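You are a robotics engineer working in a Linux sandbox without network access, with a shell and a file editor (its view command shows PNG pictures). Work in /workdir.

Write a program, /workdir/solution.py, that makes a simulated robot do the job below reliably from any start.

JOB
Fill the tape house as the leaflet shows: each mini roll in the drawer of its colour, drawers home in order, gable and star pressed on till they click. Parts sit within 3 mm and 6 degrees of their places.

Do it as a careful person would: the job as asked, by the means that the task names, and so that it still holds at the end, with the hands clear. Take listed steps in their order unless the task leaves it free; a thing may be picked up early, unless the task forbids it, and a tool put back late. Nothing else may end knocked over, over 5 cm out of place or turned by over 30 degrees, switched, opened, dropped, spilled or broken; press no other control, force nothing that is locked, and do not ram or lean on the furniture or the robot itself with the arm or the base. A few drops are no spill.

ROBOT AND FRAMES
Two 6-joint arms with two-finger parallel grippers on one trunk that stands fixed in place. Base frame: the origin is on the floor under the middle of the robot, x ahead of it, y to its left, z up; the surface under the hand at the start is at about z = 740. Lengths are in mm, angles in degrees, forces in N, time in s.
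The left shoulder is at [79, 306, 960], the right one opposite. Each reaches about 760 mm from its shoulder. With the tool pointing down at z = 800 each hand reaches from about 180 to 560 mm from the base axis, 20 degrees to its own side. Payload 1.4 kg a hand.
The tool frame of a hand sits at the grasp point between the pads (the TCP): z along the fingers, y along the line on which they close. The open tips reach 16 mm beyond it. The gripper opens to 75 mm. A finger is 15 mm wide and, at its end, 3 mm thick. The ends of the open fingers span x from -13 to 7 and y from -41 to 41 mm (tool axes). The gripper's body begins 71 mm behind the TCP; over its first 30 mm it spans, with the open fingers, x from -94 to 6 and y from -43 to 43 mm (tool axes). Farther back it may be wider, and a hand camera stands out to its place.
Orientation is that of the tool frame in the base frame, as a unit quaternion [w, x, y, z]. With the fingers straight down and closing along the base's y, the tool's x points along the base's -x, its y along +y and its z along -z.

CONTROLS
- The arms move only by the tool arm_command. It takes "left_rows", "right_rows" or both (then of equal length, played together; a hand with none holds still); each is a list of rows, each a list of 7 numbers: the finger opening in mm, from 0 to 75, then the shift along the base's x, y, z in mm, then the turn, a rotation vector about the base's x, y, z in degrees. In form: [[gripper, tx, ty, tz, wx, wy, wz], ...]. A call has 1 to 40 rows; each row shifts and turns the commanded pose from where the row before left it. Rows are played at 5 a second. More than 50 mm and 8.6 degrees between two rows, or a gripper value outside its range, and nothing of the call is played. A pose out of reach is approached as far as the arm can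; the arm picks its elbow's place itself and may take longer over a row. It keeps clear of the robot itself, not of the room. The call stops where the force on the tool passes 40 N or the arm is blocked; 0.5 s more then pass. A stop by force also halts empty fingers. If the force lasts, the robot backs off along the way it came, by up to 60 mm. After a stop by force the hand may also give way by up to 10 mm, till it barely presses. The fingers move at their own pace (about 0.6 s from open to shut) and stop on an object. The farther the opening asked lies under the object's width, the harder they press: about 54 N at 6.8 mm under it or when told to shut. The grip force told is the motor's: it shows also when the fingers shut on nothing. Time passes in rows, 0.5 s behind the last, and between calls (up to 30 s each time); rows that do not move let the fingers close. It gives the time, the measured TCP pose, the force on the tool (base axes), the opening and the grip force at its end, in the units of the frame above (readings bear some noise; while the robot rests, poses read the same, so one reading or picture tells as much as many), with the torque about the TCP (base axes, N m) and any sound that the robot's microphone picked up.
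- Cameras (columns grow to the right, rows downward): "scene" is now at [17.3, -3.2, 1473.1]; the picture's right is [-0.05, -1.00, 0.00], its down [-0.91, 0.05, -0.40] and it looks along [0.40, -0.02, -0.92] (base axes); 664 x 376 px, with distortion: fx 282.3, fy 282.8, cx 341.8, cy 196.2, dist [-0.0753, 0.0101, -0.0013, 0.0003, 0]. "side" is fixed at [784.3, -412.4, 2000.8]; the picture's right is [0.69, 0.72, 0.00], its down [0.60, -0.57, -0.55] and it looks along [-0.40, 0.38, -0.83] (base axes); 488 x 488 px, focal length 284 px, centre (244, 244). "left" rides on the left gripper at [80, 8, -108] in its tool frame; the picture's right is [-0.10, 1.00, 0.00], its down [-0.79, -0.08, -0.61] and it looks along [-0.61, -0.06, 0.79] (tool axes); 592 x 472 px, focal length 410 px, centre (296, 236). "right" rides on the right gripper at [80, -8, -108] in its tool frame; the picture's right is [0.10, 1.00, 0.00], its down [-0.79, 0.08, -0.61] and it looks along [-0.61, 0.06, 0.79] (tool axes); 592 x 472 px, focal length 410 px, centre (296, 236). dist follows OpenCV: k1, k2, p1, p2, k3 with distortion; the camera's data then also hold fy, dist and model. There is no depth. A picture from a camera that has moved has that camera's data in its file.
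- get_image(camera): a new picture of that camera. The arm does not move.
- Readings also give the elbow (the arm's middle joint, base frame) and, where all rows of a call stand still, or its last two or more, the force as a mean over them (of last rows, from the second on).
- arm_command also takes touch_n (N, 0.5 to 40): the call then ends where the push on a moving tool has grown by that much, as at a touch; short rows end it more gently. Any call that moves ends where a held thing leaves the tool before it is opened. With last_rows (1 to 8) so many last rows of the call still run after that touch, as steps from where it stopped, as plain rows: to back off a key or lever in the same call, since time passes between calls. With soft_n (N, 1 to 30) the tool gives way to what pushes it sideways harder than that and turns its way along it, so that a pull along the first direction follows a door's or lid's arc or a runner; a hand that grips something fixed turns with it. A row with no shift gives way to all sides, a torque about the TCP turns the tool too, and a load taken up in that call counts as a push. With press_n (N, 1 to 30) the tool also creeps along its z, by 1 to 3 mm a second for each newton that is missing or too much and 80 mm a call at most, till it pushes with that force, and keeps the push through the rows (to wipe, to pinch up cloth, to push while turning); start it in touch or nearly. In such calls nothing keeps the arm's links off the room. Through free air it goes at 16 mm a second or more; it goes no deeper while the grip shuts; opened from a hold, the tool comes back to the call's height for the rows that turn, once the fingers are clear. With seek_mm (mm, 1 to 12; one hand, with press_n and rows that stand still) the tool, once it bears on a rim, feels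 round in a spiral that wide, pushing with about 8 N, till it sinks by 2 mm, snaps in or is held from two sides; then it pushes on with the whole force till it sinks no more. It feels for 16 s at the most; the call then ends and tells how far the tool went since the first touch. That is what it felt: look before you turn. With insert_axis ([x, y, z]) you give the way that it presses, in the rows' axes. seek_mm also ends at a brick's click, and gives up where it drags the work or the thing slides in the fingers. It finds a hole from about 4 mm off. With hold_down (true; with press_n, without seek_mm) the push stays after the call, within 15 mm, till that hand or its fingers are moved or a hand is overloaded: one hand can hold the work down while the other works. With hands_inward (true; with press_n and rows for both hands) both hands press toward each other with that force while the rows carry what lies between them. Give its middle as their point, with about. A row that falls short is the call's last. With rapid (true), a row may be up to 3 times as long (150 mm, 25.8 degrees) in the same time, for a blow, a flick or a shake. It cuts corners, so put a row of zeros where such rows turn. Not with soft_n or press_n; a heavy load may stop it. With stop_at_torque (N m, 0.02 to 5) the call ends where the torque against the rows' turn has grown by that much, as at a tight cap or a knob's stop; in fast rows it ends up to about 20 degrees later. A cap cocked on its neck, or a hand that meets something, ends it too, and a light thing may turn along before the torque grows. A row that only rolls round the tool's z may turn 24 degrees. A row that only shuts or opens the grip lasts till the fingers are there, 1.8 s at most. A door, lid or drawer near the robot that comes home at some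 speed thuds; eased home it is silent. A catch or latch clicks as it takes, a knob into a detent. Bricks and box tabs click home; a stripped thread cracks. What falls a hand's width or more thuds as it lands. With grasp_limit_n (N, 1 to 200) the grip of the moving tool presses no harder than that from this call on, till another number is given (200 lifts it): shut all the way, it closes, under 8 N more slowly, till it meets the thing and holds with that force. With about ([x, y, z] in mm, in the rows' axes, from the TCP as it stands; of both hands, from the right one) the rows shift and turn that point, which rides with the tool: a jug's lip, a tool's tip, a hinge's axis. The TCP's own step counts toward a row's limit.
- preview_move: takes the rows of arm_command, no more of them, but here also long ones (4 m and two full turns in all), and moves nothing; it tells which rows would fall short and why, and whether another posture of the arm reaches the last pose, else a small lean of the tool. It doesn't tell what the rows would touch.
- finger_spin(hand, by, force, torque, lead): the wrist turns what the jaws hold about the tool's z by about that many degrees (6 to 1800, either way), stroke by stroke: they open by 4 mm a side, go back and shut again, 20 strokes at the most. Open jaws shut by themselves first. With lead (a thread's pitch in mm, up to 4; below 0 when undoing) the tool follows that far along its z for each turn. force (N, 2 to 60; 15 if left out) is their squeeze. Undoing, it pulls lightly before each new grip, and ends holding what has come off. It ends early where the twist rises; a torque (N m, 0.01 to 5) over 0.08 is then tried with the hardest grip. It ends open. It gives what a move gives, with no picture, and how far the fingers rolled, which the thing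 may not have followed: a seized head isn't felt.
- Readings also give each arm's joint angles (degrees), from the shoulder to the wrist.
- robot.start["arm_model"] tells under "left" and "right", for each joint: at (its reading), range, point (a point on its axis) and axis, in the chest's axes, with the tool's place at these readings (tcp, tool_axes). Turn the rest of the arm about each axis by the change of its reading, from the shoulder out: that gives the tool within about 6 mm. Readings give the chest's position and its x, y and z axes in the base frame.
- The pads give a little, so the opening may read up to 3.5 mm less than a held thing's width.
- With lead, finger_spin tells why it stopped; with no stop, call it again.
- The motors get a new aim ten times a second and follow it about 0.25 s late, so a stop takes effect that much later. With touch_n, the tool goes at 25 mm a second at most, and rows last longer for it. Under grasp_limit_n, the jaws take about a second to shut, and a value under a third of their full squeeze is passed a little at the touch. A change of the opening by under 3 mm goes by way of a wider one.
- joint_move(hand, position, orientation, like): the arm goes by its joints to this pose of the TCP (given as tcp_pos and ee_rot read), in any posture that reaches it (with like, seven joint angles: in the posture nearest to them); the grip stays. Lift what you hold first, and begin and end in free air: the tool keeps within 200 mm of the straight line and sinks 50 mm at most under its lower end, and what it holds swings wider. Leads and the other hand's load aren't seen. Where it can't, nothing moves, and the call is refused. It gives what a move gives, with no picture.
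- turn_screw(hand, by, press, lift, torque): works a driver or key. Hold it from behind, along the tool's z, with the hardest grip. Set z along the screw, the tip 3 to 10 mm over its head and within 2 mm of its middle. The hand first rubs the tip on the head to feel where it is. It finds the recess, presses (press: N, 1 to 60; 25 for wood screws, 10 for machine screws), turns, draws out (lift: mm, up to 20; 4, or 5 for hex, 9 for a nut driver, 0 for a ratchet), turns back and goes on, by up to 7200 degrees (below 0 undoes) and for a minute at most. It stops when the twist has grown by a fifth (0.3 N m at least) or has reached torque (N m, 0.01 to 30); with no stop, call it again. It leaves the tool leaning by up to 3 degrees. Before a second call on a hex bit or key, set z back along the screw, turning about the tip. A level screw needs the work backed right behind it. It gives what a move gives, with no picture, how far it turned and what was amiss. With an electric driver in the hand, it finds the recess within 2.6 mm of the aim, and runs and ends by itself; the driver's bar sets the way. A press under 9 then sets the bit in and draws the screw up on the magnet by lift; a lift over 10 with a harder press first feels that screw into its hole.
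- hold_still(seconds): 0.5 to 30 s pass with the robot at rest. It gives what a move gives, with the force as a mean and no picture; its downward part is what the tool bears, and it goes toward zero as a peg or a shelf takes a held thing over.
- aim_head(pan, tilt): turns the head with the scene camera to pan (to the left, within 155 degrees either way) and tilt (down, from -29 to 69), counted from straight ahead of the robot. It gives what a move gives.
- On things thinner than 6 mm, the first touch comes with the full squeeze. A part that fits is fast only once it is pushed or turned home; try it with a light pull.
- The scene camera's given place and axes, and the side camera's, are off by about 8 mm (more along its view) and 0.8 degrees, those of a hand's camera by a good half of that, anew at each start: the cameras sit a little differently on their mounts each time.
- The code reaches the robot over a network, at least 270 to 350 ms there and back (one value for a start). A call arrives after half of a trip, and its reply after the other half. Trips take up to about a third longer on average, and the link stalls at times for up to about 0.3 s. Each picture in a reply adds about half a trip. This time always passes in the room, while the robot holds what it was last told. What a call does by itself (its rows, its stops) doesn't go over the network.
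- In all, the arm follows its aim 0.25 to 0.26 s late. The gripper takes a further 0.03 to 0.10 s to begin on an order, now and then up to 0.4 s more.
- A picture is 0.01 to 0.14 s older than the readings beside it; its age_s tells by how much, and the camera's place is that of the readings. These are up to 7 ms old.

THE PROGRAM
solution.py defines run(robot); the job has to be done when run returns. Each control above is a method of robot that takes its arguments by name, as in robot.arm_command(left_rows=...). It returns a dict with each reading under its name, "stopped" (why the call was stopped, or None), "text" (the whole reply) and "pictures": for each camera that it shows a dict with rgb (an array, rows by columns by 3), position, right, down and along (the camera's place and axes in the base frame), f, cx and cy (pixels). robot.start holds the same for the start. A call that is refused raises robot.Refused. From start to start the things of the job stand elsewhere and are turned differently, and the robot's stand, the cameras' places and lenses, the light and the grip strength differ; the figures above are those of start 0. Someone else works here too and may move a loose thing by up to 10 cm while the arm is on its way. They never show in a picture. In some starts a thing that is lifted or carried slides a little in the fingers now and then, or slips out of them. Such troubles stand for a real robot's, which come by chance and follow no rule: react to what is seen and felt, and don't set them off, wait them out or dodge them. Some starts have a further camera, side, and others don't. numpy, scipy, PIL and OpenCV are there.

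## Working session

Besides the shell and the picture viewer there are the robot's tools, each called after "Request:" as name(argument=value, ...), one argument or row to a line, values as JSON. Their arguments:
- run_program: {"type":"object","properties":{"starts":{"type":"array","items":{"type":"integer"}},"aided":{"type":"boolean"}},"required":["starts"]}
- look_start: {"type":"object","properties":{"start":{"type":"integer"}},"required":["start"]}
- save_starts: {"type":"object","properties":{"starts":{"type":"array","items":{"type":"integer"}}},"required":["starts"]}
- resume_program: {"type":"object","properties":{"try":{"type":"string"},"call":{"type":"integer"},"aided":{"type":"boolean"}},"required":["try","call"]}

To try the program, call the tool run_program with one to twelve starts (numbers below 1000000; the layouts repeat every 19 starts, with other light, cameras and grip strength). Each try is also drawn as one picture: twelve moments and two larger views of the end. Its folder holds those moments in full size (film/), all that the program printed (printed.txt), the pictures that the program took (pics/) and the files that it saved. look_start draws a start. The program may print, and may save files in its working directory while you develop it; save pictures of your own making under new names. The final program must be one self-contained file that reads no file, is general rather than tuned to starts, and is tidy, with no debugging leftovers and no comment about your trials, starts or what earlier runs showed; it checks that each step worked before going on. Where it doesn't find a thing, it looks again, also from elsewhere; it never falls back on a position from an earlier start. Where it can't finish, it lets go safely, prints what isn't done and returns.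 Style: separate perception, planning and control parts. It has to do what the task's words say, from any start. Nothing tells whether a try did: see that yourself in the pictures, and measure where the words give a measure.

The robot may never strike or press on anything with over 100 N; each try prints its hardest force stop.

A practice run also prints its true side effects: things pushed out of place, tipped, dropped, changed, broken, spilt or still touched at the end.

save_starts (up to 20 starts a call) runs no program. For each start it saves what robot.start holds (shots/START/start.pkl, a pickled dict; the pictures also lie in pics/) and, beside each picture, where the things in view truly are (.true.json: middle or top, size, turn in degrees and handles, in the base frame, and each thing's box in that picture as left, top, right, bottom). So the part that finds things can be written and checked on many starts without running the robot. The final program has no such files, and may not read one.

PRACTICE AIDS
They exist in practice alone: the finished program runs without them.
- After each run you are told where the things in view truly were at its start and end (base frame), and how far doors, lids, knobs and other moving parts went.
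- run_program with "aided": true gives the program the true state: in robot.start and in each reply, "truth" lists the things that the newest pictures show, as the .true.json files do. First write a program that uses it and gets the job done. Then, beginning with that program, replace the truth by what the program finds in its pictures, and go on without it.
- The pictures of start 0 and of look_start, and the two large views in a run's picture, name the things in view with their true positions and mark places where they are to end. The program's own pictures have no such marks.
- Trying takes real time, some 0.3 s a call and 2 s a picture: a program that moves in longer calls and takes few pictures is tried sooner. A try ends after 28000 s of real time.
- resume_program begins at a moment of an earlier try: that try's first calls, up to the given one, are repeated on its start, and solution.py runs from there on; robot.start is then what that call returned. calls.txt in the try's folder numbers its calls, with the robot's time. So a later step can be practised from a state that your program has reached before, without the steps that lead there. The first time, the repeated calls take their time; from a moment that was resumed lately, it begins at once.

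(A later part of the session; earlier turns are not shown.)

```bash
cd /workdir/dev; cat > r10.py <<'E'
# r10.py run a b : commands and their results
from m2 import *
import sys
L=logs(sys.argv[1])
for k in range(int(sys.argv[2]),min(len(L),int(sys.argv[3])+1)):
    n,kw,d=L[k]
    if n!='arm_command': continue
    side='left' if 'left_rows' in kw else 'right';R=np.array(kw[side+'_rows'])
    x=[l[:170] for l in d['text'].split('\n') if not l.startswith(('left_','right_','chest','head','t:'))]
    print(k,f"{side[0]} n={len(R)} g={R[0,0]:.0f} d={R[:,1:].sum(0).round(1)} tcp={d[side+'_tcp_pos']} J={np.delete(d[side+'_joint angles'],2)} w={d[side+'_gripper_width']}",*x)
E
python3 r10.py ../runs/026_start92 760 781; awk -F'[][ ]' '$2>=655 && $2<=782' ../runs/026_start92/notes.txt | grep -v 'see' | cut -c1-130 | head -90
```

```text
762 l n=8 g=0 d=[ 10.9 -13.4   2.5  -0.8  -2.2  -0.4] tcp=[456.4, 80.2, 897.1] J=[ 33.1  43.4  63.1  68.1  88.4 -57. ] w=15.4 left joints allow a turn about the tool's z of: [60.0, -180.0]
763 l n=6 g=0 d=[ 0.5 -0.3 28.7 -0.8 -1.2  0. ] tcp=[457.1, 78.9, 916.6] J=[ 33.2  43.1  59.2  71.8  88.4 -57. ] w=15.4 left joints allow a turn about the tool's z of: [60.0, -180.0]
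764 l n=1 g=0 d=[0. 0. 0. 0. 0. 0.] tcp=[457.2, 78.9, 916.5] J=[ 33.2  43.1  59.2  71.8  88.4 -57. ] w=15.4 left joints allow a turn about the tool's z of: [60.0, -180.0]
765 r n=16 g=75 d=[ -59.8 -419.3   96.3   -4.2   48.8  -24.2] tcp=[258.8, -341.4, 1008.6] J=[-11.6  -8.8 105.6  79.1  89.6  -2.6] w=74.6 right joints allow a turn about the tool's z of: [130.0, -120.0]
766 l n=3 g=0 d=[-0.6 17.5 -2.2  1.9  0.6  0.3] tcp=[454.4, 91.7, 913.5] J=[ 32.2  42.4  61.2  72.1  89.  -57.5] w=15.4 left joints allow a turn about the tool's z of: [60.0, -180.0]
767 r n=17 g=75 d=[  80.3  455.  -104.5   -1.6  -47.5    9.4] tcp=[340.0, 113.6, 906.9] J=[ 66.6  32.9  87.9  29.2 135.   54.3] w=74.6 right joints allow a turn about the tool's z of: [60.0, -10.0]
770 l n=5 g=0 d=[ -1.   -6.5 -29.2   0.5   0.9   0.1] tcp=[455.7, 88.7, 906.9] J=[ 32.5  42.5  62.5  70.2  89.  -57.4] w=15.4 left hand out of reach, approached as far as the arm can: row 2 (row 2: the arm would meet the other arm; short by 5.0 mm and 1.0 degrees) left joints allow a turn about the tool's z of: [60.0, 0.0]
771 l n=1 g=0 d=[0. 0. 0. 0. 0. 0.] tcp=[455.6, 88.7, 906.8] J=[ 32.5  42.5  62.5  70.2  89.  -57.5] w=15.4 left joints allow a turn about the tool's z of: [60.0, 0.0]
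772 r n=17 g=75 d=[ -81.7 -455.8  106.6    1.5   46.3   -9.3] tcp=[340.4, 113.8, 907.8] J=[ 66.5  33.   87.6  29.4 135.   54.3] w=74.6 right hand out of reach, approached as far as the arm can: row 1 (row 1: the arm would meet the other arm; short by 12.0 mm and 2.0 degrees) right joints allow a turn about the tool's z of: [60.0, 0.0]
773 l n=1 g=0 d=[0. 0. 0. 0. 0. 0.] tcp=[455.5, 88.8, 906.6] J=[ 32.5  42.5  62.5  70.2  89.  -57.5] w=15.4 left joints allow a turn about the tool's z of: [60.0, 0.0]
774 r n=17 g=75 d=[ -80.8 -457.1  102.4    0.8   47.    -8.9] tcp=[340.5, 113.9, 907.9] J=[ 66.5  33.   87.6  29.4 135.   54.3] w=74.6 right hand out of reach, approached as far as the arm can: row 1 (row 1: the arm would meet the other arm; short by 10.0 mm and 1.0 degrees) right joints allow a turn about the tool's z of: [60.0, 0.0]
775 l n=1 g=0 d=[0. 0. 0. 0. 0. 0.] tcp=[455.4, 88.8, 906.5] J=[ 32.5  42.5  62.6  70.2  89.  -57.5] w=15.4 left joints allow a turn about the tool's z of: [60.0, 0.0]
776 r n=17 g=75 d=[ -80.9 -457.2  102.3    0.7   47.    -8.9] tcp=[340.6, 114.0, 908.0] J=[ 66.5  33.   87.6  29.4 135.   54.3] w=74.6 right hand out of reach, approached as far as the arm can: row 1 (row 1: the arm would meet the other arm; short by 10.0 mm and 1.0 degrees) right joints allow a turn about the tool's z of: [60.0, 0.0]
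777 r n=17 g=75 d=[ -81.  -457.3  102.2    0.7   47.1   -8.8] tcp=[340.7, 114.0, 908.0] J=[ 66.5  33.   87.6  29.4 135.   54.3] w=74.6 right hand out of reach, approached as far as the arm can: row 1 (row 1: the arm would meet the other arm; short by 10.0 mm and 1.0 degrees) right joints allow a turn about the tool's z of: [60.0, 0.0]
778 l n=29 g=0 d=[  -3.3   -0.9 -112.1    0.5    0.8    0.1] tcp=[455.7, 89.1, 904.2] J=[ 32.4  42.6  63.1  69.6  89.  -57.5] w=15.4 left hand out of reach, approached as far as the arm can: row 2 (row 2: the arm would meet the other arm; short by 11.0 mm and 1.0 degrees) left joints allow a turn about the tool's z of: [60.0, 0.0]
779 l n=1 g=36 d=[0. 0. 0. 0. 0. 0.] tcp=[455.6, 89.0, 904.2] J=[ 32.5  42.6  63.1  69.6  89.2 -57.5] w=36.5 left joints allow a turn about the tool's z of: [60.0, 0.0]
780 l n=7 g=36 d=[-0.1  0.  43.4  0.4  0.6  0. ] tcp=[457.6, 88.8, 924.1] J=[ 32.4  42.3  59.1  73.2  89.2 -57.5] w=36.5 left hand out of reach, approached as far as the arm can: row 3 (row 3: the arm would meet the other arm; short by 4.0 mm and 1.0 degrees) left joints allow a turn about the tool's z of: [60.0, 0.0]
781 r n=17 g=75 d=[ -81.1 -457.3  102.2    0.7   47.1   -8.8] tcp=[340.5, 114.1, 908.3] J=[ 66.5  33.   87.5  29.5 134.9  54.1] w=74.6 right hand out of reach, approached as far as the arm can: row 1 (row 1: the arm would meet the other arm; short by 7.0 mm and 1.0 degrees) right joints allow a turn about the tool's z of: [60.0, 0.0]
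[655 1148] push_home left house pink drawer
[656 1152]    str err [-1.3 -0.4  0.1  0.   0.  -0.2] w59.9 
[659 1158]    str err [-4.9  1.3 -1.6  0.6  0.5 -0.3] w25.5 
[660 1160]    str err [-0.1  1.8 -0.6  0.2  0.3 -0. ] w25.6 
[661 1163]    str err [-0.1  1.6 -1.5  0.1 -0.3  0.1] w70.3 
[662 1163] mount gable house
[662 1163] slide gable's rest Move(left c23 w16 tilt35 tw-18@-5 -> [559. 362.] yaw2 [])
[665 1172]    str err [ 0.3  0.3 -1.2 -0.1  0.   0.1] w75.2 
[667 1175]    str err [-2.5 -0.6 -6.2 -0.2  0.8 -0. ] w75.2 
[669 1177]    nudge [-0.2 -0.5 -6. ] -> [-2.  -1.6 -5.2] J [1, 2, 3, 4, 5, 6]
[670 1177] clasp left gable's rest Grasp(w16 tilt35)
[674 1186] release left
[676 1190]    str err [ 4.3 -1.  14.1 -0.  -1.7 -0.1] w75.1 
[677 1190] slide house Move(left c15 w56 tilt15 tw0@1 -> [411. 104.] yaw1 [])
[680 1201]    str err [ 0.4  0.3 -4.4  0.1  0.3 -0.1] w75.1 
[682 1203]    nudge [ 0.3  0.4 -4.5] -> [ 0.4 -1.2 -3. ] J [1, 2, 3, 4, 5, 6]
[683 1203] clasp left house Grasp(w56 tilt15)
[685 1210] release left
[687 1213]    str err [-0.2  1.4 -0.1  0.2 -0.   0.1] w74.7 
[688 1213] pick left gable Grasp(w16 tilt0)
[691 1221]    str err [-1.9  1.1 -7.1 -0.3  0.9  0.3] w36.0 
[693 1223]    str err [ 0.  -0.5 -0.7 -0.   0.3 -0.2] w36.0 
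[694 1223] clasp left gable Grasp(w16 tilt0)
[696 1227]    str err [ 1.2  0.1  1.5  0.  -0.5  0. ] w15.4 
[697 1227] run
[702 1238]    nudge [-3.7 -3.6 -2.7] -> [ 0.7 -1.1 -0. ] J [1, 2, 3, 4, 5, 6]
[705 1241]    str err [ 0.9  0.7 -2.6  0.2  0.1  0.2] w15.4 
[708 1244]    nudge [ 0.2  1.3 -2.8] -> [ 0.1 -0.2 -1.5] J [1, 2, 3, 4, 5, 6]
[711 1247]    nudge [-0.2  0.5 -2.3] -> [ 0.   0.4 -1.8] J [1, 2, 3, 4, 5, 6]
[714 1250]    str err [ 0.9 -0.   4.6 -0.3 -0.5  0.1] w15.4 
[716 1250]    fit [ 1.6  0.7  9.3 -0.1 -0.5  0.2]
[717 1254]    wipe asked [-2.6 -1.5  0. ] went [-3.3 -2.4 -0.5] 
[719 1254]    fit [-0.6 -0.7  8.7 -0.3  0.4  0.2]
[720 1258]    wipe asked [0.8 1.9 0. ] went [2.3 2.4 0.1] 
[722 1258]    fit [ 1.   1.4  8.1  0.1 -0.2  0. ]
[723 1262]    wipe asked [-1.4 -3.1 -0. ] went [-1.4 -3.  -0.1] 
[725 1262]    fit [-1.6 -0.6  8.1 -0.2  0.2 -0.2]
[726 1266]    wipe asked [3.2 1.6 0. ] went [4.6 4.7 1.9] 
[728 1266]    fit [ 3.1  3.7  9.2 -0.  -0.2  0.5]
[729 1270]    wipe asked [-4.7 -4.9  0. ] went [-3.1 -4.8  0.1] 
[731 1270]    fit [0.9 1.4 8.8 0.1 0.  0.2]
[732 1274]    wipe asked [-0.1 -3.4 -0. ] went [ 0.8 -6.1  0.9] 
[734 1274]    fit [-0.1 -6.3  9.8 -0.7  0.1 -0.2]
[735 1278]    wipe asked [-0.5  8.3  0. ] went [ 1.6  7.4 -0.2] 
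[737 1278]    fit [ 1.8  1.1  8.9  0.  -0.3  0.3]
[738 1282]    wipe asked [-3.3 -3.4  0. ] went [-3.2 -3.7 -0.2] 
[740 1282]    fit [-1.  -1.   8.8 -0.3  0.4 -0. ]
[741 1286]    wipe asked [3.4 2.1 0. ] went [7.7 6.4 1.6] 
[743 1286]    fit [ 7.2  6.2  9.6  0.5 -0.6  0.5]
[744 1290]    wipe asked [-9.4 -5.9 -0. ] went [-5.7 -6.3 -0.5] 
[746 1290]    fit [ 0.4  0.8  9.3  0.2 -0.4  0.7]
[747 1294]    wipe asked [ 1.2 -3.9 -0. ] went [ 1.2 -6.3  1.4] 
[749 1294]    fit [ 1.3 -6.3 10.2 -0.7 -0.1  0. ]
[750 1298]    wipe asked [-0.7  9.2  0. ] went [ 1.8 12.5 -0.4] 
[752 1298]    fit [ 2.8  6.8  9.5  0.5 -0.1  0.6]
[753 1302]    wipe asked [-5.6 -8.9 -0. ] went [-4.2 -9.3  0.1] 
[755 1302]    fit [-2.7 -1.3  9.3 -0.   0.2  0.2]
[756 1306]    wipe asked [6.5 1.  0. ] went [11.2  2.3  0.8] 
[758 1306]    fit [ 9.6 -0.6 10.2 -0.3 -0.9  0.4]
[759 1310]    wipe asked [-11.8   2.9   0. ] went [-13.1   1.6  -0.5] 
[761 1310]    fit [-3.6  2.7  9.4  0.   0.6  0.1]
[762 1314]    wipe asked [ 3.4 -7.   0. ] went [  5.8 -10.    1.2] 
[762 1314] !! the gable does not click home
[763 1316]    str err [ 0.7 -1.4  5.3 -0.2 -0.3 -0.1] w15.4 
[764 1317] mount gable house
[764 1317] run
[770 1330] !! the left arm stopped: out of reach
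[771 1330] mount gable house
[771 1330] run
[772 1332] !! the right arm stopped: out of reach
[773 1333] mount gable house
[773 1333] run
[774 1334] !! the right arm stopped: out of reach
[775 1335] mount gable house
[775 1335] run
[776 1336] !! the right arm stopped: out of reach
[776 1336] GIVE UP 
[776 1336] set_down left
[777 1337] !! the right arm stopped: out of reach
[778 1339] !! the left arm stopped: out of reach
[778 1339] release left
[780 1341] !! the left arm stopped: out of reach
[781 1343] !! the right arm stopped: out of reach
```

```bash
cd /workdir/dev; cat > s10.py <<'E'
# s10.py NNN: fitting sequences
import sys,glob,re
for run in sorted(glob.glob('../runs/%s_start*'%sys.argv[1])):
    out=''
    for l in open(run+'/notes.txt'):
        m=re.search(r'\] mount (\w+)',l)
        if m: out+=' | '+m[1][0].upper()+':'
        m=re.search(r'\] pick (\w)\w+ (gable|star) Grasp\(w(\d+) tilt(\d+)',l)
        if m: out+='%s/t%s '%(m[1],m[4])
        if '   wipe' in l: out+='w'
        if '   press' in l: out+='P'
        if '!!' in l and 'click' in l: out+='!!'
    print(run[-11:],out)
E
python3 s10.py '02[136]'; awk -F'[][ ]' '$2>=655 && $2<=696' ../runs/026_start80/notes.txt | grep -E 'fit|wipe|press' | cut -c1-100
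```

```text
021_start19  | G:l/t30 P | S:r/t30 PPPP
021_start21 
021_start23  | G:l/t20 wwwP | S:r/t30 PP
021_start28  | G:l/t30 P | S:r/t30 wwwwwP
021_start29  | G: | G:l/t30 P | S:r/t48 
021_start32  | G:l/t30 wwwP | S:r/t48 wwwww
021_start33 
021_start37  | G:l/t20 P | S:r/t30 wwP
023_start58 
023_start59  | G:l/t30 P | S:r/t30 
023_start60  | G:l/t30 wwwwwP | S:r/t40 wP
023_start62 
023_start63  | G:l/t20 wwwwwP | S:r/t30 wwP
023_start65 
023_start66  | G:l/t30 wwP | S:r/t30 wwwwwwwP
023_start70  | G:l/t30 P | S:r/t48 P
023_start71  | G:l/t30 wwwwP | S:r/t40 wP
023_start72  | G:l/t20 wwP | S:r/t30 wP
023_start73  | G: | G:l/t20  | G:l/t30 P | S:r/t40 wwP
023_start74  | G:l/t20 ww | S:r/t30 wwwwP
026_start76  | G:l/t30 P | S:r/t40 P
026_start77  | G:l/t30 wwwP | S:r/t30 wwP
026_start80  | G:l/t30 wwwwwP | S:r/t30 www
026_start81  | G:l/t30 wwwwwP | S:r/t48 wwwwwwP
026_start83  | G:l/t40 P
026_start84 
026_start86 
026_start87  | G:l/t30 wP | S:r/t40 wP
026_start88  | G:l/t30 P | S:r/t30 wwP
026_start92  | G:l/t0 wwwwwwwwwwwwwwww!! | G: | G: | G: | G:
026_start93  | G:l/t20 wwP | S:r/t40 wP
026_start94  | G:l/t30 P | S:r/t40 P
[678 1218]    fit [ 0.   0.9  9.5 -0.1  0.1  0.2]
[679 1222]    wipe asked [-0.1 -2.4  0. ] went [-0.  -0.9  0.7] 
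[681 1222]    fit [ 2.1  1.8  9.1  0.1 -0.   0.7]
[682 1226]    wipe asked [-3.5 -2.4 -0. ] went [-1.  -0.5  0.2] 
[684 1226]    fit [ 2.1  1.7  9.   0.1 -0.5  0.4]
[685 1230]    wipe asked [-2.7 -3.1 -0. ] went [-2.  -2.8  0.5] 
[687 1230]    fit [-0.8 -1.1  8.9  0.2 -0.3 -0.1]
[688 1234]    wipe asked [ 2.3  2.9 -0. ] went [ 2.4  3.1 -0.1] 
[690 1234]    fit [ 0.   0.8  8.3  0.1 -0.4 -0.2]
[691 1238]    wipe asked [-1.5 -1.9 -0. ] went [-0.9 -2.1 -3.6] 
[693 1238]    fit [-1.6 -0.8  4.3 -0.1 -0.2 -0.1]
[694 1243]    press 5.0 heard: snap
```

```bash
cd /workdir/dev; cat m2.py | head -30; cat > r11.py <<'E'
# r11.py glob: least room between the two hands (as read) per run
from m2 import *
import sys,glob,types
def setup(d):
    W=World();A=[]
    for n in('left','right'):
        a=ArmModel(n,(0,0,960),W.estimate);W.estimate.mean[a.slot]=0;a.read(np.delete(d[n+'_joint angles'],2),d[n+'_gripper_width']);a.load=None;W.arms.append(a)
    return W
def room(d):
    W=setup(d);a,b=W.arms;out=[]
    for a,b in((a,b),(b,a)):
        S=Space(W,a);p,r=S.balls(a.pose[None],a.joints[None],np.array([a.opening]))
        out.append([round(min(s.bulk.distance(carry(inverse(P),p[0]))-r)) for s,P in arm_parts(b,b.pose,b.opening)])
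    return out
for run in sorted(glob.glob('../runs/%s_start*'%sys.argv[1])):
    L=logs(run);R=[]
    for k,(n,kw,d) in enumerate(L):
        if n=='arm_command' and np.linalg.norm(np.subtract(d['left_tcp_pos'],d['right_tcp_pos']))<260:
            r=room(d);R.append((min(map(min,r)),k,r,'other arm' in d['text']))
    if R: print(run[-11:],min(R),[x[:2] for x in R if x[3]])
E
python3 r11.py '02[36]'; grep -l "out of reach" ../runs/02[136]*/notes.txt
```

```text
from lib import *
np.set_printoptions(precision=3,suppress=True,linewidth=200)
def logs(run):
    f=open(run+'/log.pkl','rb');L=[]
    while True:
        try:L.append(pickle.load(f))
        except EOFError:return L
if __name__=='__main__':
  X=[];Y=[]
  for run in('018_start18','018_start14','018_start0'):
    L=logs('../runs/'+run)
    for h in('left','right'):
        C=Chain(1 if h=='left' else -1,[0,0,960.]);d=L[0][2];T=pose(d[h+'_tcp_pos'],quat(d[h+'_ee_rot']));prev=None
        for name,kw,d in L[1:]:
            if h+'_rows' not in kw: continue
            for r in kw[h+'_rows']: T=pose(T[:3,3]+r[1:4],Rotation.from_rotvec(r[4:],degrees=True).as_matrix()@T[:3,:3])
            if d['stopped'] or 'out of reach' in d['text']: break
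            q=C.sharpen(np.delete(d[h+'_joint angles'],2),d[h+'_tcp_pos']);fr=C.frames(q)
            J=step_map(pose(-fr[-1][:3,3]))@C.twists(fr)
            tau=np.degrees(J[:3].T)@np.array(d[h+'_ft_force'])/1000+J[3:].T@np.array(d[h+'_wrist_torque'])
            e=C.solve(T)-q
            if prev is not None and np.abs(q-prev[2]).max()<8: X.append(e-prev[0]);Y.append(tau-prev[1])
            prev=e,tau,q
  X,Y=np.array(X),np.array(Y);print(len(X))
  for j in range(6):
    k=X[:,j]@Y[:,j]/(X[:,j]@X[:,j]);print(j+1,'Nm/deg %.3f Nm/rad %.1f resid %.3f sd %.3f'%(k,np.degrees(k),(Y[:,j]-k*X[:,j]).std(),X[:,j].std()))
  for run in('008_start13',):
    for n,(name,kw,d) in enumerate(logs('../runs/'+run)):
        if 'press_n' in kw: print(n,{k:v for k,v in kw.items() if 'rows' not in k});print(d['text']);print(d.keys());break
023_start59 (3, 836, [[3, 31, 68, 24, 71, 35], [20, 36, 24, 41, 123, 69]], False) []
023_start60 (4, 715, [[25, 22, 25, 25, 153, 71], [4, 36, 14, 23, 91, 63]], False) []
023_start63 (8, 793, [[8, 29, 85, 42, 80, 43], [27, 46, 36, 49, 110, 81]], False) []
023_start66 (11, 810, [[38, 37, 40, 37, 157, 87], [11, 65, 31, 38, 106, 78]], False) []
023_start70 (13, 762, [[45, 42, 42, 37, 157, 85], [13, 57, 34, 41, 111, 81]], False) []
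023_start71 (12, 812, [[12, 27, 46, 31, 97, 81], [30, 34, 34, 35, 158, 98]], False) []
023_start72 (16, 799, [[37, 30, 38, 37, 119, 69], [16, 82, 44, 35, 88, 54]], False) []
023_start73 (8, 890, [[22, 28, 22, 26, 134, 75], [8, 68, 9, 26, 75, 55]], False) []
023_start74 (11, 901, [[11, 29, 89, 35, 75, 43], [32, 46, 31, 52, 131, 72]], False) []
026_start76 (26, 754, [[39, 56, 92, 41, 62, 26], [47, 61, 40, 47, 130, 78]], False) []
026_start77 (25, 780, [[25, 48, 96, 41, 89, 47], [43, 69, 30, 65, 142, 87]], False) []
026_start80 (27, 685, [[48, 64, 64, 56, 186, 110], [27, 75, 51, 57, 119, 106]], False) []
026_start81 (25, 735, [[45, 54, 54, 49, 173, 98], [25, 74, 42, 55, 104, 91]], False) []
026_start83 (29, 575, [[54, 67, 67, 53, 181, 115], [29, 77, 56, 57, 122, 108]], False) []
026_start87 (20, 714, [[29, 49, 82, 27, 66, 20], [40, 47, 25, 41, 108, 64]], False) []
026_start88 (26, 750, [[26, 48, 111, 56, 93, 49], [53, 69, 43, 68, 131, 90]], False) []
026_start92 (3, 714, [[50, 3, 39, 56, 95, 79], [42, 108, 67, 54, 65, 54]], False) [(17, 770), (17, 772), (17, 774), (17, 776), (17, 777), (17, 778), (19, 780), (19, 781)]
026_start93 (14, 782, [[26, 14, 41, 51, 86, 71], [40, 41, 33, 62, 150, 101]], False) []
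026_start94 (25, 631, [[42, 51, 51, 42, 163, 101], [25, 78, 41, 51, 99, 81]], False) []
../runs/021_start19/notes.txt
../runs/021_start23/notes.txt
../runs/021_start29/notes.txt
../runs/021_start32/notes.txt
../runs/023_start73/notes.txt
../runs/026_start86/notes.txt
../runs/026_start92/notes.txt
```

```bash
cd /workdir/dev; cat > /tmp/x.py <<'E'
import sys;sys.argv=['','999'];sys.path.insert(0,'.')
from r11 import *
L=logs('../runs/026_start92')
for k in(714,767,770,781):
    d=L[k][2];print(k,room(d))
    W=setup(d)
    for a in W.arms:
        F=a.frames(a.joints);print('  ',a.name,[f[:3,3].round().tolist() for f in F[2:]],'cam',a.camera[:3,3].round())
import re
for run in glob.glob('../runs/02[136]_*'):
    for k,(n,kw,d) in enumerate(logs(run)):
        m=re.search(r'(\w+) hand out of reach.*?\((.*?)\)',d.get('text',''))
        if m and '92' not in run: print(run[-11:],k,m[2],np.delete(d[m[1]+'_joint angles'],2),len(kw[m[1]+'_rows']))
E
python3 /tmp/x.py | cut -c1-230
```

```text
714 [[50, 3, 39, 56, 95, 79], [42, 108, 67, 54, 65, 54]]
   left [[228.0, 193.0, 1154.0], [440.0, 58.0, 1139.0], [446.0, 54.0, 1066.0], [446.0, 54.0, 1066.0], [457.0, 88.0, 897.0]] cam [ 456.  174. 1001.]
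   right [[102.0, -210.0, 1212.0], [197.0, -3.0, 1103.0], [218.0, 42.0, 1049.0], [218.0, 42.0, 1049.0], [320.0, 77.0, 915.0]] cam [193.  33. 914.]
767 [[36, 20, 20, 49, 48, 34], [29, 95, 55, 48, 35, 47]]
   left [[228.0, 194.0, 1155.0], [441.0, 60.0, 1156.0], [446.0, 57.0, 1082.0], [446.0, 57.0, 1082.0], [455.0, 92.0, 914.0]] cam [ 456.  177. 1017.]
   right [[125.0, -150.0, 1182.0], [221.0, 71.0, 1108.0], [235.0, 105.0, 1044.0], [235.0, 105.0, 1044.0], [340.0, 114.0, 907.0]] cam [206. 103. 910.]
770 [[35, 17, 17, 47, 45, 32], [28, 94, 54, 48, 32, 46]]
   left [[227.0, 193.0, 1155.0], [440.0, 58.0, 1149.0], [445.0, 55.0, 1075.0], [445.0, 55.0, 1075.0], [455.0, 89.0, 907.0]] cam [ 457.  175. 1010.]
   right [[125.0, -150.0, 1182.0], [221.0, 71.0, 1108.0], [236.0, 105.0, 1044.0], [236.0, 105.0, 1044.0], [341.0, 114.0, 908.0]] cam [207. 104. 910.]
781 [[36, 19, 19, 47, 48, 33], [30, 106, 45, 50, 34, 48]]
   left [[227.0, 194.0, 1155.0], [440.0, 59.0, 1166.0], [445.0, 55.0, 1092.0], [445.0, 55.0, 1092.0], [457.0, 89.0, 924.0]] cam [ 457.  175. 1027.]
   right [[125.0, -150.0, 1181.0], [222.0, 72.0, 1109.0], [236.0, 106.0, 1045.0], [236.0, 106.0, 1045.0], [340.0, 114.0, 908.0]] cam [207. 104. 911.]
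021_start19 202 row 6: the arm would meet the other arm; short by 8.0 mm and 2.0 degrees [ 41.7  40.9  61.8  59.6 110.1  39. ] 13
021_start19 203 row 1: the arm would meet the other arm; short by 20.0 mm and 3.0 degrees [ 47.7  -5.6 125.7  17.  115.5  24.1] 12
021_start19 204 row 1: the arm would meet the other arm; short by 15.0 mm and 1.0 degrees [ 47.7  -5.6 125.8  17.  115.5  24.1] 12
026_start86 94 row 1: the arm can't take that pose from this posture; short by 0.0 mm and 3.0 degrees [ 33.2  60.5  46.9  68.7 102.   74.5] 1
021_start23 262 row 6: the arm would meet the other arm; short by 10.0 mm and 2.0 degrees [ 41.7  42.4  56.8  58.9 108.8  34.4] 11
021_start23 263 row 1: the arm would meet the other arm; short by 20.0 mm and 3.0 degrees [ 43.8  -3.5 122.8  17.5 111.1  23. ] 12
021_start23 264 row 1: the arm would meet the other arm; short by 15.0 mm and 1.0 degrees [ 43.8  -3.5 122.9  17.4 111.1  23. ] 12
021_start32 266 row 3: the arm would meet the other arm; short by 4.0 mm and 1.0 degrees [ 43.6  31.6  80.3  33.2 122.5  31.3] 11
021_start32 267 row 1: the arm would meet the other arm; short by 15.0 mm and 1.0 degrees [ 37.9  -7.5 126.2  13.   94.9   2.3] 13
021_start32 268 row 1: the arm would meet the other arm; short by 13.0 mm and 1.0 degrees [ 37.9  -7.5 126.2  13.   94.9   2.3] 13
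021_start29 247 row 1: the arm would meet the other arm; short by 8.0 mm and 1.0 degrees [ 45.3  29.1  81.5  27.5 122.8  35.3] 5
021_start29 248 row 1: the arm would meet the other arm; short by 15.0 mm and 1.0 degrees [ 36.3 -10.2 127.2  12.1  94.3   2.8] 13
021_start29 249 row 1: the arm would meet the other arm; short by 11.0 mm and 1.0 degrees [ 36.4 -10.2 127.2  12.1  94.3   2.8] 13
```

```bash
cd /workdir/dev; cat > /tmp/x.py <<'E'
import sys;sys.argv=['','999'];sys.path.insert(0,'.')
from r11 import *
def seg(a,n=12): return lambda:0
def pts(a):
    F=a.frames(a.joints);t=np.linspace(0,1,15)[:,None]
    sh,el,wr,w2=[f[:3,3] for f in (F[1],F[2],F[3],F[4])];fl=carry(F[-1],(-44,0,-100));cam=a.camera[:3,3]
    return dict(up=sh+t*(el-sh),fore=el+t*(wr-el),wl=wr+t*(w2-wr),hand=w2+t*(fl-w2),cam=cam[None],tcp=carry(F[-1],[(0,0,0),(-20,0,-30),(-40,0,-60)]))
from scipy.spatial.distance import cdist
K=['fore','wl','hand','cam','tcp'];pairs=[(a,b) for i,a in enumerate(K) for b in K[i:]]
ok=[];print(*['%s-%s'%p for p in pairs])
for run in sorted(glob.glob('../runs/02[136]_*')):
    seen=False
    for k,(n,kw,d) in enumerate(logs(run)):
        if n=='arm_command' and np.linalg.norm(np.subtract(d['left_tcp_pos'],d['right_tcp_pos']))<420:
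            A,B=map(pts,setup(d).arms);r=[round(min(cdist(A[a],B[b]).min(),cdist(A[b],B[a]).min())) for a,b in pairs]
            if 'other arm' in d['text']:
                if not seen: print(run[-11:],k,r)
                seen=True
            elif not seen: ok.append(r)
print('ok min',np.min(ok,0).tolist(),'\n5%',np.percentile(ok,3,axis=0).round().tolist())
E
python3 /tmp/x.py | cut -c1-230
```

```text
fore-fore fore-wl fore-hand fore-cam fore-tcp wl-wl wl-hand wl-cam wl-tcp hand-hand hand-cam hand-tcp cam-cam cam-tcp tcp-tcp
021_start19 202 [212, 174, 164, 233, 171, 173, 132, 159, 122, 132, 105, 120, 152, 72, 121]
021_start23 262 [203, 167, 161, 227, 173, 160, 125, 153, 120, 125, 102, 114, 149, 74, 111]
021_start29 247 [214, 169, 154, 264, 161, 150, 108, 195, 100, 108, 137, 98, 165, 71, 118]
021_start32 266 [212, 166, 149, 264, 155, 154, 110, 207, 99, 110, 150, 99, 184, 88, 127]
026_start92 770 [116, 115, 130, 259, 177, 217, 180, 234, 171, 171, 181, 148, 279, 157, 118]
ok min [118, 117, 132, 193, 155, 147, 106, 143, 99, 106, 94, 98, 150, 64, 97] 
5% [241.0, 198.0, 186.0, 254.0, 184.0, 205.0, 164.0, 218.0, 149.0, 158.0, 166.0, 136.0, 223.0, 119.0, 112.0]
```

```bash
cd /workdir/dev; cat > /tmp/x.py <<'E'
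import sys;sys.path.insert(0,'.')
from m2 import *
L=logs('../runs/026_start86');h='left'
C=Chain(1,[0,0,960.]);d=L[0][2];T=pose(d[h+'_tcp_pos'],quat(d[h+'_ee_rot']))
for k,(name,kw,d) in enumerate(L[:96]):
    if h+'_rows' not in kw: continue
    for r in kw[h+'_rows']: T=pose(T[:3,3]+r[1:4],Rotation.from_rotvec(r[4:],degrees=True).as_matrix()@T[:3,:3])
    if k>84: print(k,C.solve(T).round(1),np.delete(d[h+'_joint angles'],2),[l for l in d['text'].split('\n') if 'allow' in l],d[h+'_wrist_torque'])
E
python3 /tmp/x.py | cut -c1-230; grep -h "can't take" -r ../runs/*/calls.txt | head
```

```text
87 [ 40.8  40.4  76.9  50.8  77.6 -43.6] [ 40.5  39.5  77.8  50.8  78.  -43. ] ["left joints allow a turn about the tool's z of: [70.0, -170.0]"] [0.01, 0.0, 0.0]
89 [ 41.1  42.6  81.5  44.9  78.4 -43.5] [ 40.7  41.8  81.1  45.3  78.1 -43.2] ["left joints allow a turn about the tool's z of: [70.0, -170.0]"] [0.03, 0.06, 0.02]
91 [ 41.1  42.6  81.5  44.9  78.4 -43.5] [ 40.8  42.   81.2  45.2  78.1 -43.3] ["left joints allow a turn about the tool's z of: [70.0, -170.0]"] [-0.02, 0.15, 0.03]
92 [ 35.   56.   56.5  58.4 100.6  49.2] [35.8 54.6 58.3 57.4 99.3 47.7] ["left joints allow a turn about the tool's z of: [170.0, -60.0]"] [-0.04, -0.05, -0.28]
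93 [ 32.2  62.1  44.9  70.1 103.7  75.7] [ 33.1  60.6  46.9  68.8 102.1  74.6] ["left joints allow a turn about the tool's z of: [30.0, -40.0]"] [-0.19, -0.05, -0.22]
94 [ 32.2  62.1  44.9  70.1 103.7  75.7] [ 33.2  60.5  46.9  68.7 102.   74.5] ["left joints allow a turn about the tool's z of: [30.0, -40.0]"] [0.01, -0.01, 0.03]
95 [ 32.2  62.1  44.9  70.1 103.7  75.7] [ 33.2  60.5  46.9  68.7 102.   74.5] ["left joints allow a turn about the tool's z of: [30.0, -40.0]"] [0.13, 0.18, 0.02]
```

```bash
cd /workdir/dev; ./e <<'E'
sub('60','''LINKS = [Shape([prism(circle(47, 8, (x, 0)), 2, (-40, length))], 50.0) for x, length in ((FOREARM[0] / 2, 240), (0, 95))]''',
'''# The forearm and the wrist, with the distance that the robot keeps between its arms.
LINKS = [Shape([prism(circle(radius, 8, (x, 0)), 2, (-50, length))], 50.0)
         for radius, x, length in ((70, FOREARM[0] / 2, 260), (60, 0, 95))]''')
sub('70','''        return self.play([self.aim], grip, **options)
''','''        try:
            self.play([self.aim], grip, **options)
        except Trouble:  # The aim was out of reach, and has been reset.
            self.play([self.aim], grip, **options)
''')
sub('70','''            self.travel(rest, alone=False)''','''            try:
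                self.travel(rest, alone=False)
            except Trouble:
                self.shy_away()
                self.travel(rest, alone=False)

    def shy_away(self):
        """Backs away from the other arm, by the first short way that is clear and that the robot allows."""
        for x, y, z in ((-25, 25, 0), (-35, 0, 0), (0, 35, 0), (-20, 20, -20), (0, 0, 30)):
            tools = between(self.pose, shift(x, y * self.chain.side, z) @ self.pose, 4)[1:]
            if Space(self.world, self).room(tools, self.opening).min() > 5.0:
                with contextlib.suppress(Trouble):
                    return self.play(self.solve(tools))''')
sub('70','''                return opening == widest or self.set_grip(grip)
''','''                return None if opening == widest else self.set_grip(grip)
''')
E
(python3 s1.py ../runs/026_start83 609 /tmp/s83.pkl > /tmp/o83.txt 2>&1 &); python3 s1.py ../runs/026_start84 568 /tmp/s84.pkl; sleep 15; cat /tmp/o83.txt; awk -F'[][ ]' '$2>=540' ../runs/026_start83/notes.txt | grep -v '   ' | cut -c1-150 | head -20;  awk -F'[][ ]' '$2>=540' ../runs/026_start84/notes.txt | cut -c1-150 | head -30
```

```text
Stopped, as there is no way to move the house aside. Not done: the orange roll and drawer; the purple roll and drawer; the pink roll and drawer; the gable; putting the gable's rest back; the star; putting the star's block back; the last check; taking the hands away.
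drawer purple [398. 424.] -127; house house [449.  14.] -2; leaflet leaflet [708. -27.] -4; roll pink [ 387. -351.] 0; roll purple [ 632. -571.] 2; drawer pink [ 366. -256.] -63; star's block star's block [ 538. -310.] 26; drawer orange [ 614. -197.] -32; gable's rest gable's rest [642. 258.] 0; roll orange [395. 224.] 0; {1: (np.float32(14.811705), np.float64(542.0), np.float64(-8.326672684688674e-17)), -1: (np.float32(16.2), np.float64(-626.0), np.float64(-8.326672684688674e-17))} [array([ 0.8,  0.9,  0.3,  2.7,  2.8, -1.8,  0. ,  0. , -0. ,  0.9,  2.5,  0. ,  3.2,  2.2,  2.4, -0.2, -1.1, -0. ,  4.2,  0.3, 10.9,  0.2,  0.5, -0.1,  0.4,  0.2,  0.4, -0. , -0. , -0. ]), array([ 0.8,  0.2,  0.6, -0.4,  1.3, -1.2,  0. ,  0.1, -0. ,  0.5,  1.7, -0. , -6.8,  5.2,  0.7, -0.1, -1. ,  0. ,  1. , -4.5, -2.7, -0.2,  0.4, -0.2,  0.2, -0.2, -0.5,  0. ,  0. ,  0. ])]
Stopped, as there is no way to put the gable's rest back. Not done: putting the gable's rest back; the star; putting the star's block back; the last check; taking the hands away.
house house [450.  14.] 0; gable's rest gable's rest [591. 110.] 1; star's block star's block [ 518. -335.] -4; leaflet leaflet [ 726. -161.] 2; {1: (np.float32(13.800001), np.float64(447.00000000000006), np.float64(-0.020000000000000073)), -1: (np.float32(18.000002), np.float64(-734.0), np.float64(-8.326672684688674e-17))} [array([-0. ,  0.6,  0. , -0.9, -1.4,  0. ,  0. ,  0. , -0. ,  0.8,  2. ,  0. , -5.4, -0.5,  3.4,  0. , -0.9,  0. , -0.4, -1.7, -0. ,  0.1, -0.1,  0.5,  0.7,  0.1,  0.4, -0.1, -0.1,  0.1]), array([-0.2,  0.7,  0.1, -0.1,  0.6, -0.9,  0. ,  0. ,  0. ,  0.5,  1.5, -0. , -5.2, -2.3,  2. , -0.1, -1. , -0. , -1.3,  2.9,  0.1,  0.1,  0.4,  0. , -0.3, -0. ,  0. , -0. , -0. ,  0.1])]
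[544 968] release right
[545 970] push_home right house pink drawer
[552 986] mount gable house
[552 986] slide gable's rest Move(left c40 w16 tilt54 tw27@6 -> [591. 143.] yaw16 [])
[559 1000] clasp left gable's rest Grasp(w16 tilt54)
[563 1009] release left
[566 1012] pick left gable Grasp(w16 tilt40)
[570 1018] clasp left gable Grasp(w16 tilt40)
[573 1022] run
[593 1050] release left
[595 1053] put_back gable's rest
[595 1053] slide gable's rest Move(left c46 w60 tilt45 tw0@7 -> [591. 108.] yaw1 [])
[604 1068] clasp left gable's rest Grasp(w60 tilt45)
[606 1076] release left
[609 1080] !! there is no way to put the gable's rest back
[609 1080] put_back gable's rest
[609 1080] !! there is no way to put the gable's rest back
[609 1080] put_back gable's rest
[609 1080] !! there is no way to put the gable's rest back
[609 1080] put_back gable's rest
[540 973]    see house 0.61/0.33 m0 blue drawer 0.53/0.93 m0 [0.5 0.2 0.3 0.1 0.3 0.1]
[540 973]    feel (5.0, 1.0, 4.5, 4.0) -> 3.2 [3.9 2.3]
[541 975]    str err [-1.1  2.7  0.6 -0.2 -0.2  0.3] w47.6 
[542 975]    see house 0.57/0.34 m0 blue drawer 0.53/0.93 m0 [0.5 0.2 0.2 0.1 0.3 0.1]
[542 975]    feel (5.0, 1.0, -2.0, -1.0) -> 3.9 [1.2 0.2]
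[543 978]    str err [ 0.   3.8  1.9  0.1 -0.6  0.3] w47.6 
[544 978]    see house 0.58/0.35 m0 blue drawer 0.51/0.93 m0 [0.5 0.2 0.2 0.1 0.3 0.1]
[544 978]    feel (5.0, 1.0, -3.5, -1.75) -> 5.2 [0.4 0.3]
[545 986]    str err [-2.2  1.1  1.8  0.2  0.4  0.6] w47.6 
[546 986]    see house 0.65/0.31 m0 blue drawer 0.50/0.76 m0 [0.5 0.2 0.2 0.1 0.3 0.1]
[546 986]    feel (16.0, 0.35, -1.0, -0.5) -> 13.5 [0.3 0.2]
[547 992]    str err [-1.5  0.6  0.7 -0.2  0.   0.3] w47.6 
[548 992]    see house 0.67/0.32 m0 blue drawer 0.50/0.67 m0 [0.5 0.2 0.3 0.1 0.3 0.1]
[548 992]    feel (25.0, 0.0, 0.75, 0.5) -> 23.2 [1.1 0.3]
[548 992] release right
[549 994] push_home right house blue drawer
[550 998]    str err [-0.8  1.   1.4 -0.   0.4  0. ] w59.6 
[552 1001]    see house 0.61/0.43 m0
[553 1004]    str err [-5.7 -0.5 -1.5 -0.6  0.4  0.3] w26.5 
[554 1006]    str err [ 0.5  1.2  1.7  0.3 -0.2 -0. ] w26.7 
[555 1009]    str err [ 0.3  0.  -0.5  0.2 -0.1 -0.1] w69.9 
[556 1009]    see house 0.72/0.46 m0 blue drawer 0.47/0.34 m0 [ 0.3 -0.1  0.1  0.   0.2  0.3]
[556 1009] stow orange
[556 1009] make_way house
[556 1009] slide house Move(left c1 w56 tilt15 tw0@1 -> [440.  20.] yaw0 [])
[559 1020]    see house 0.46/0.63 m0
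[560 1023]    str err [-1.  -0.6 -4.4  0.4  0.3 -0. ] w74.8 
[561 1023]    see house 0.43/0.69 m0
[562 1025]    nudge [-0.8 -1.5 -5. ] -> [-2.4  0.7 -6.1] J [1, 2, 3, 4, 5, 6]
[564 1025] !! the house does not show where it should
```

```bash
cd /workdir; wc -l dev/src/*; ls runs | tail -15
```

```text
    14 dev/src/00_head.py
   226 dev/src/10_geometry.py
   117 dev/src/20_shapes.py
   185 dev/src/30_kinematics.py
   324 dev/src/40_vision.py
   135 dev/src/45_estimate.py
   313 dev/src/50_world.py
   200 dev/src/60_routes.py
   362 dev/src/64_moves.py
   202 dev/src/66_steps.py
   221 dev/src/70_control.py
   379 dev/src/75_skills.py
    80 dev/src/80_survey.py
   250 dev/src/85_job.py
  3008 total
023_start74
024_start70
025_start70
026_start76
026_start77
026_start80
026_start81
026_start83
026_start84
026_start86
026_start87
026_start88
026_start92
026_start93
026_start94
```

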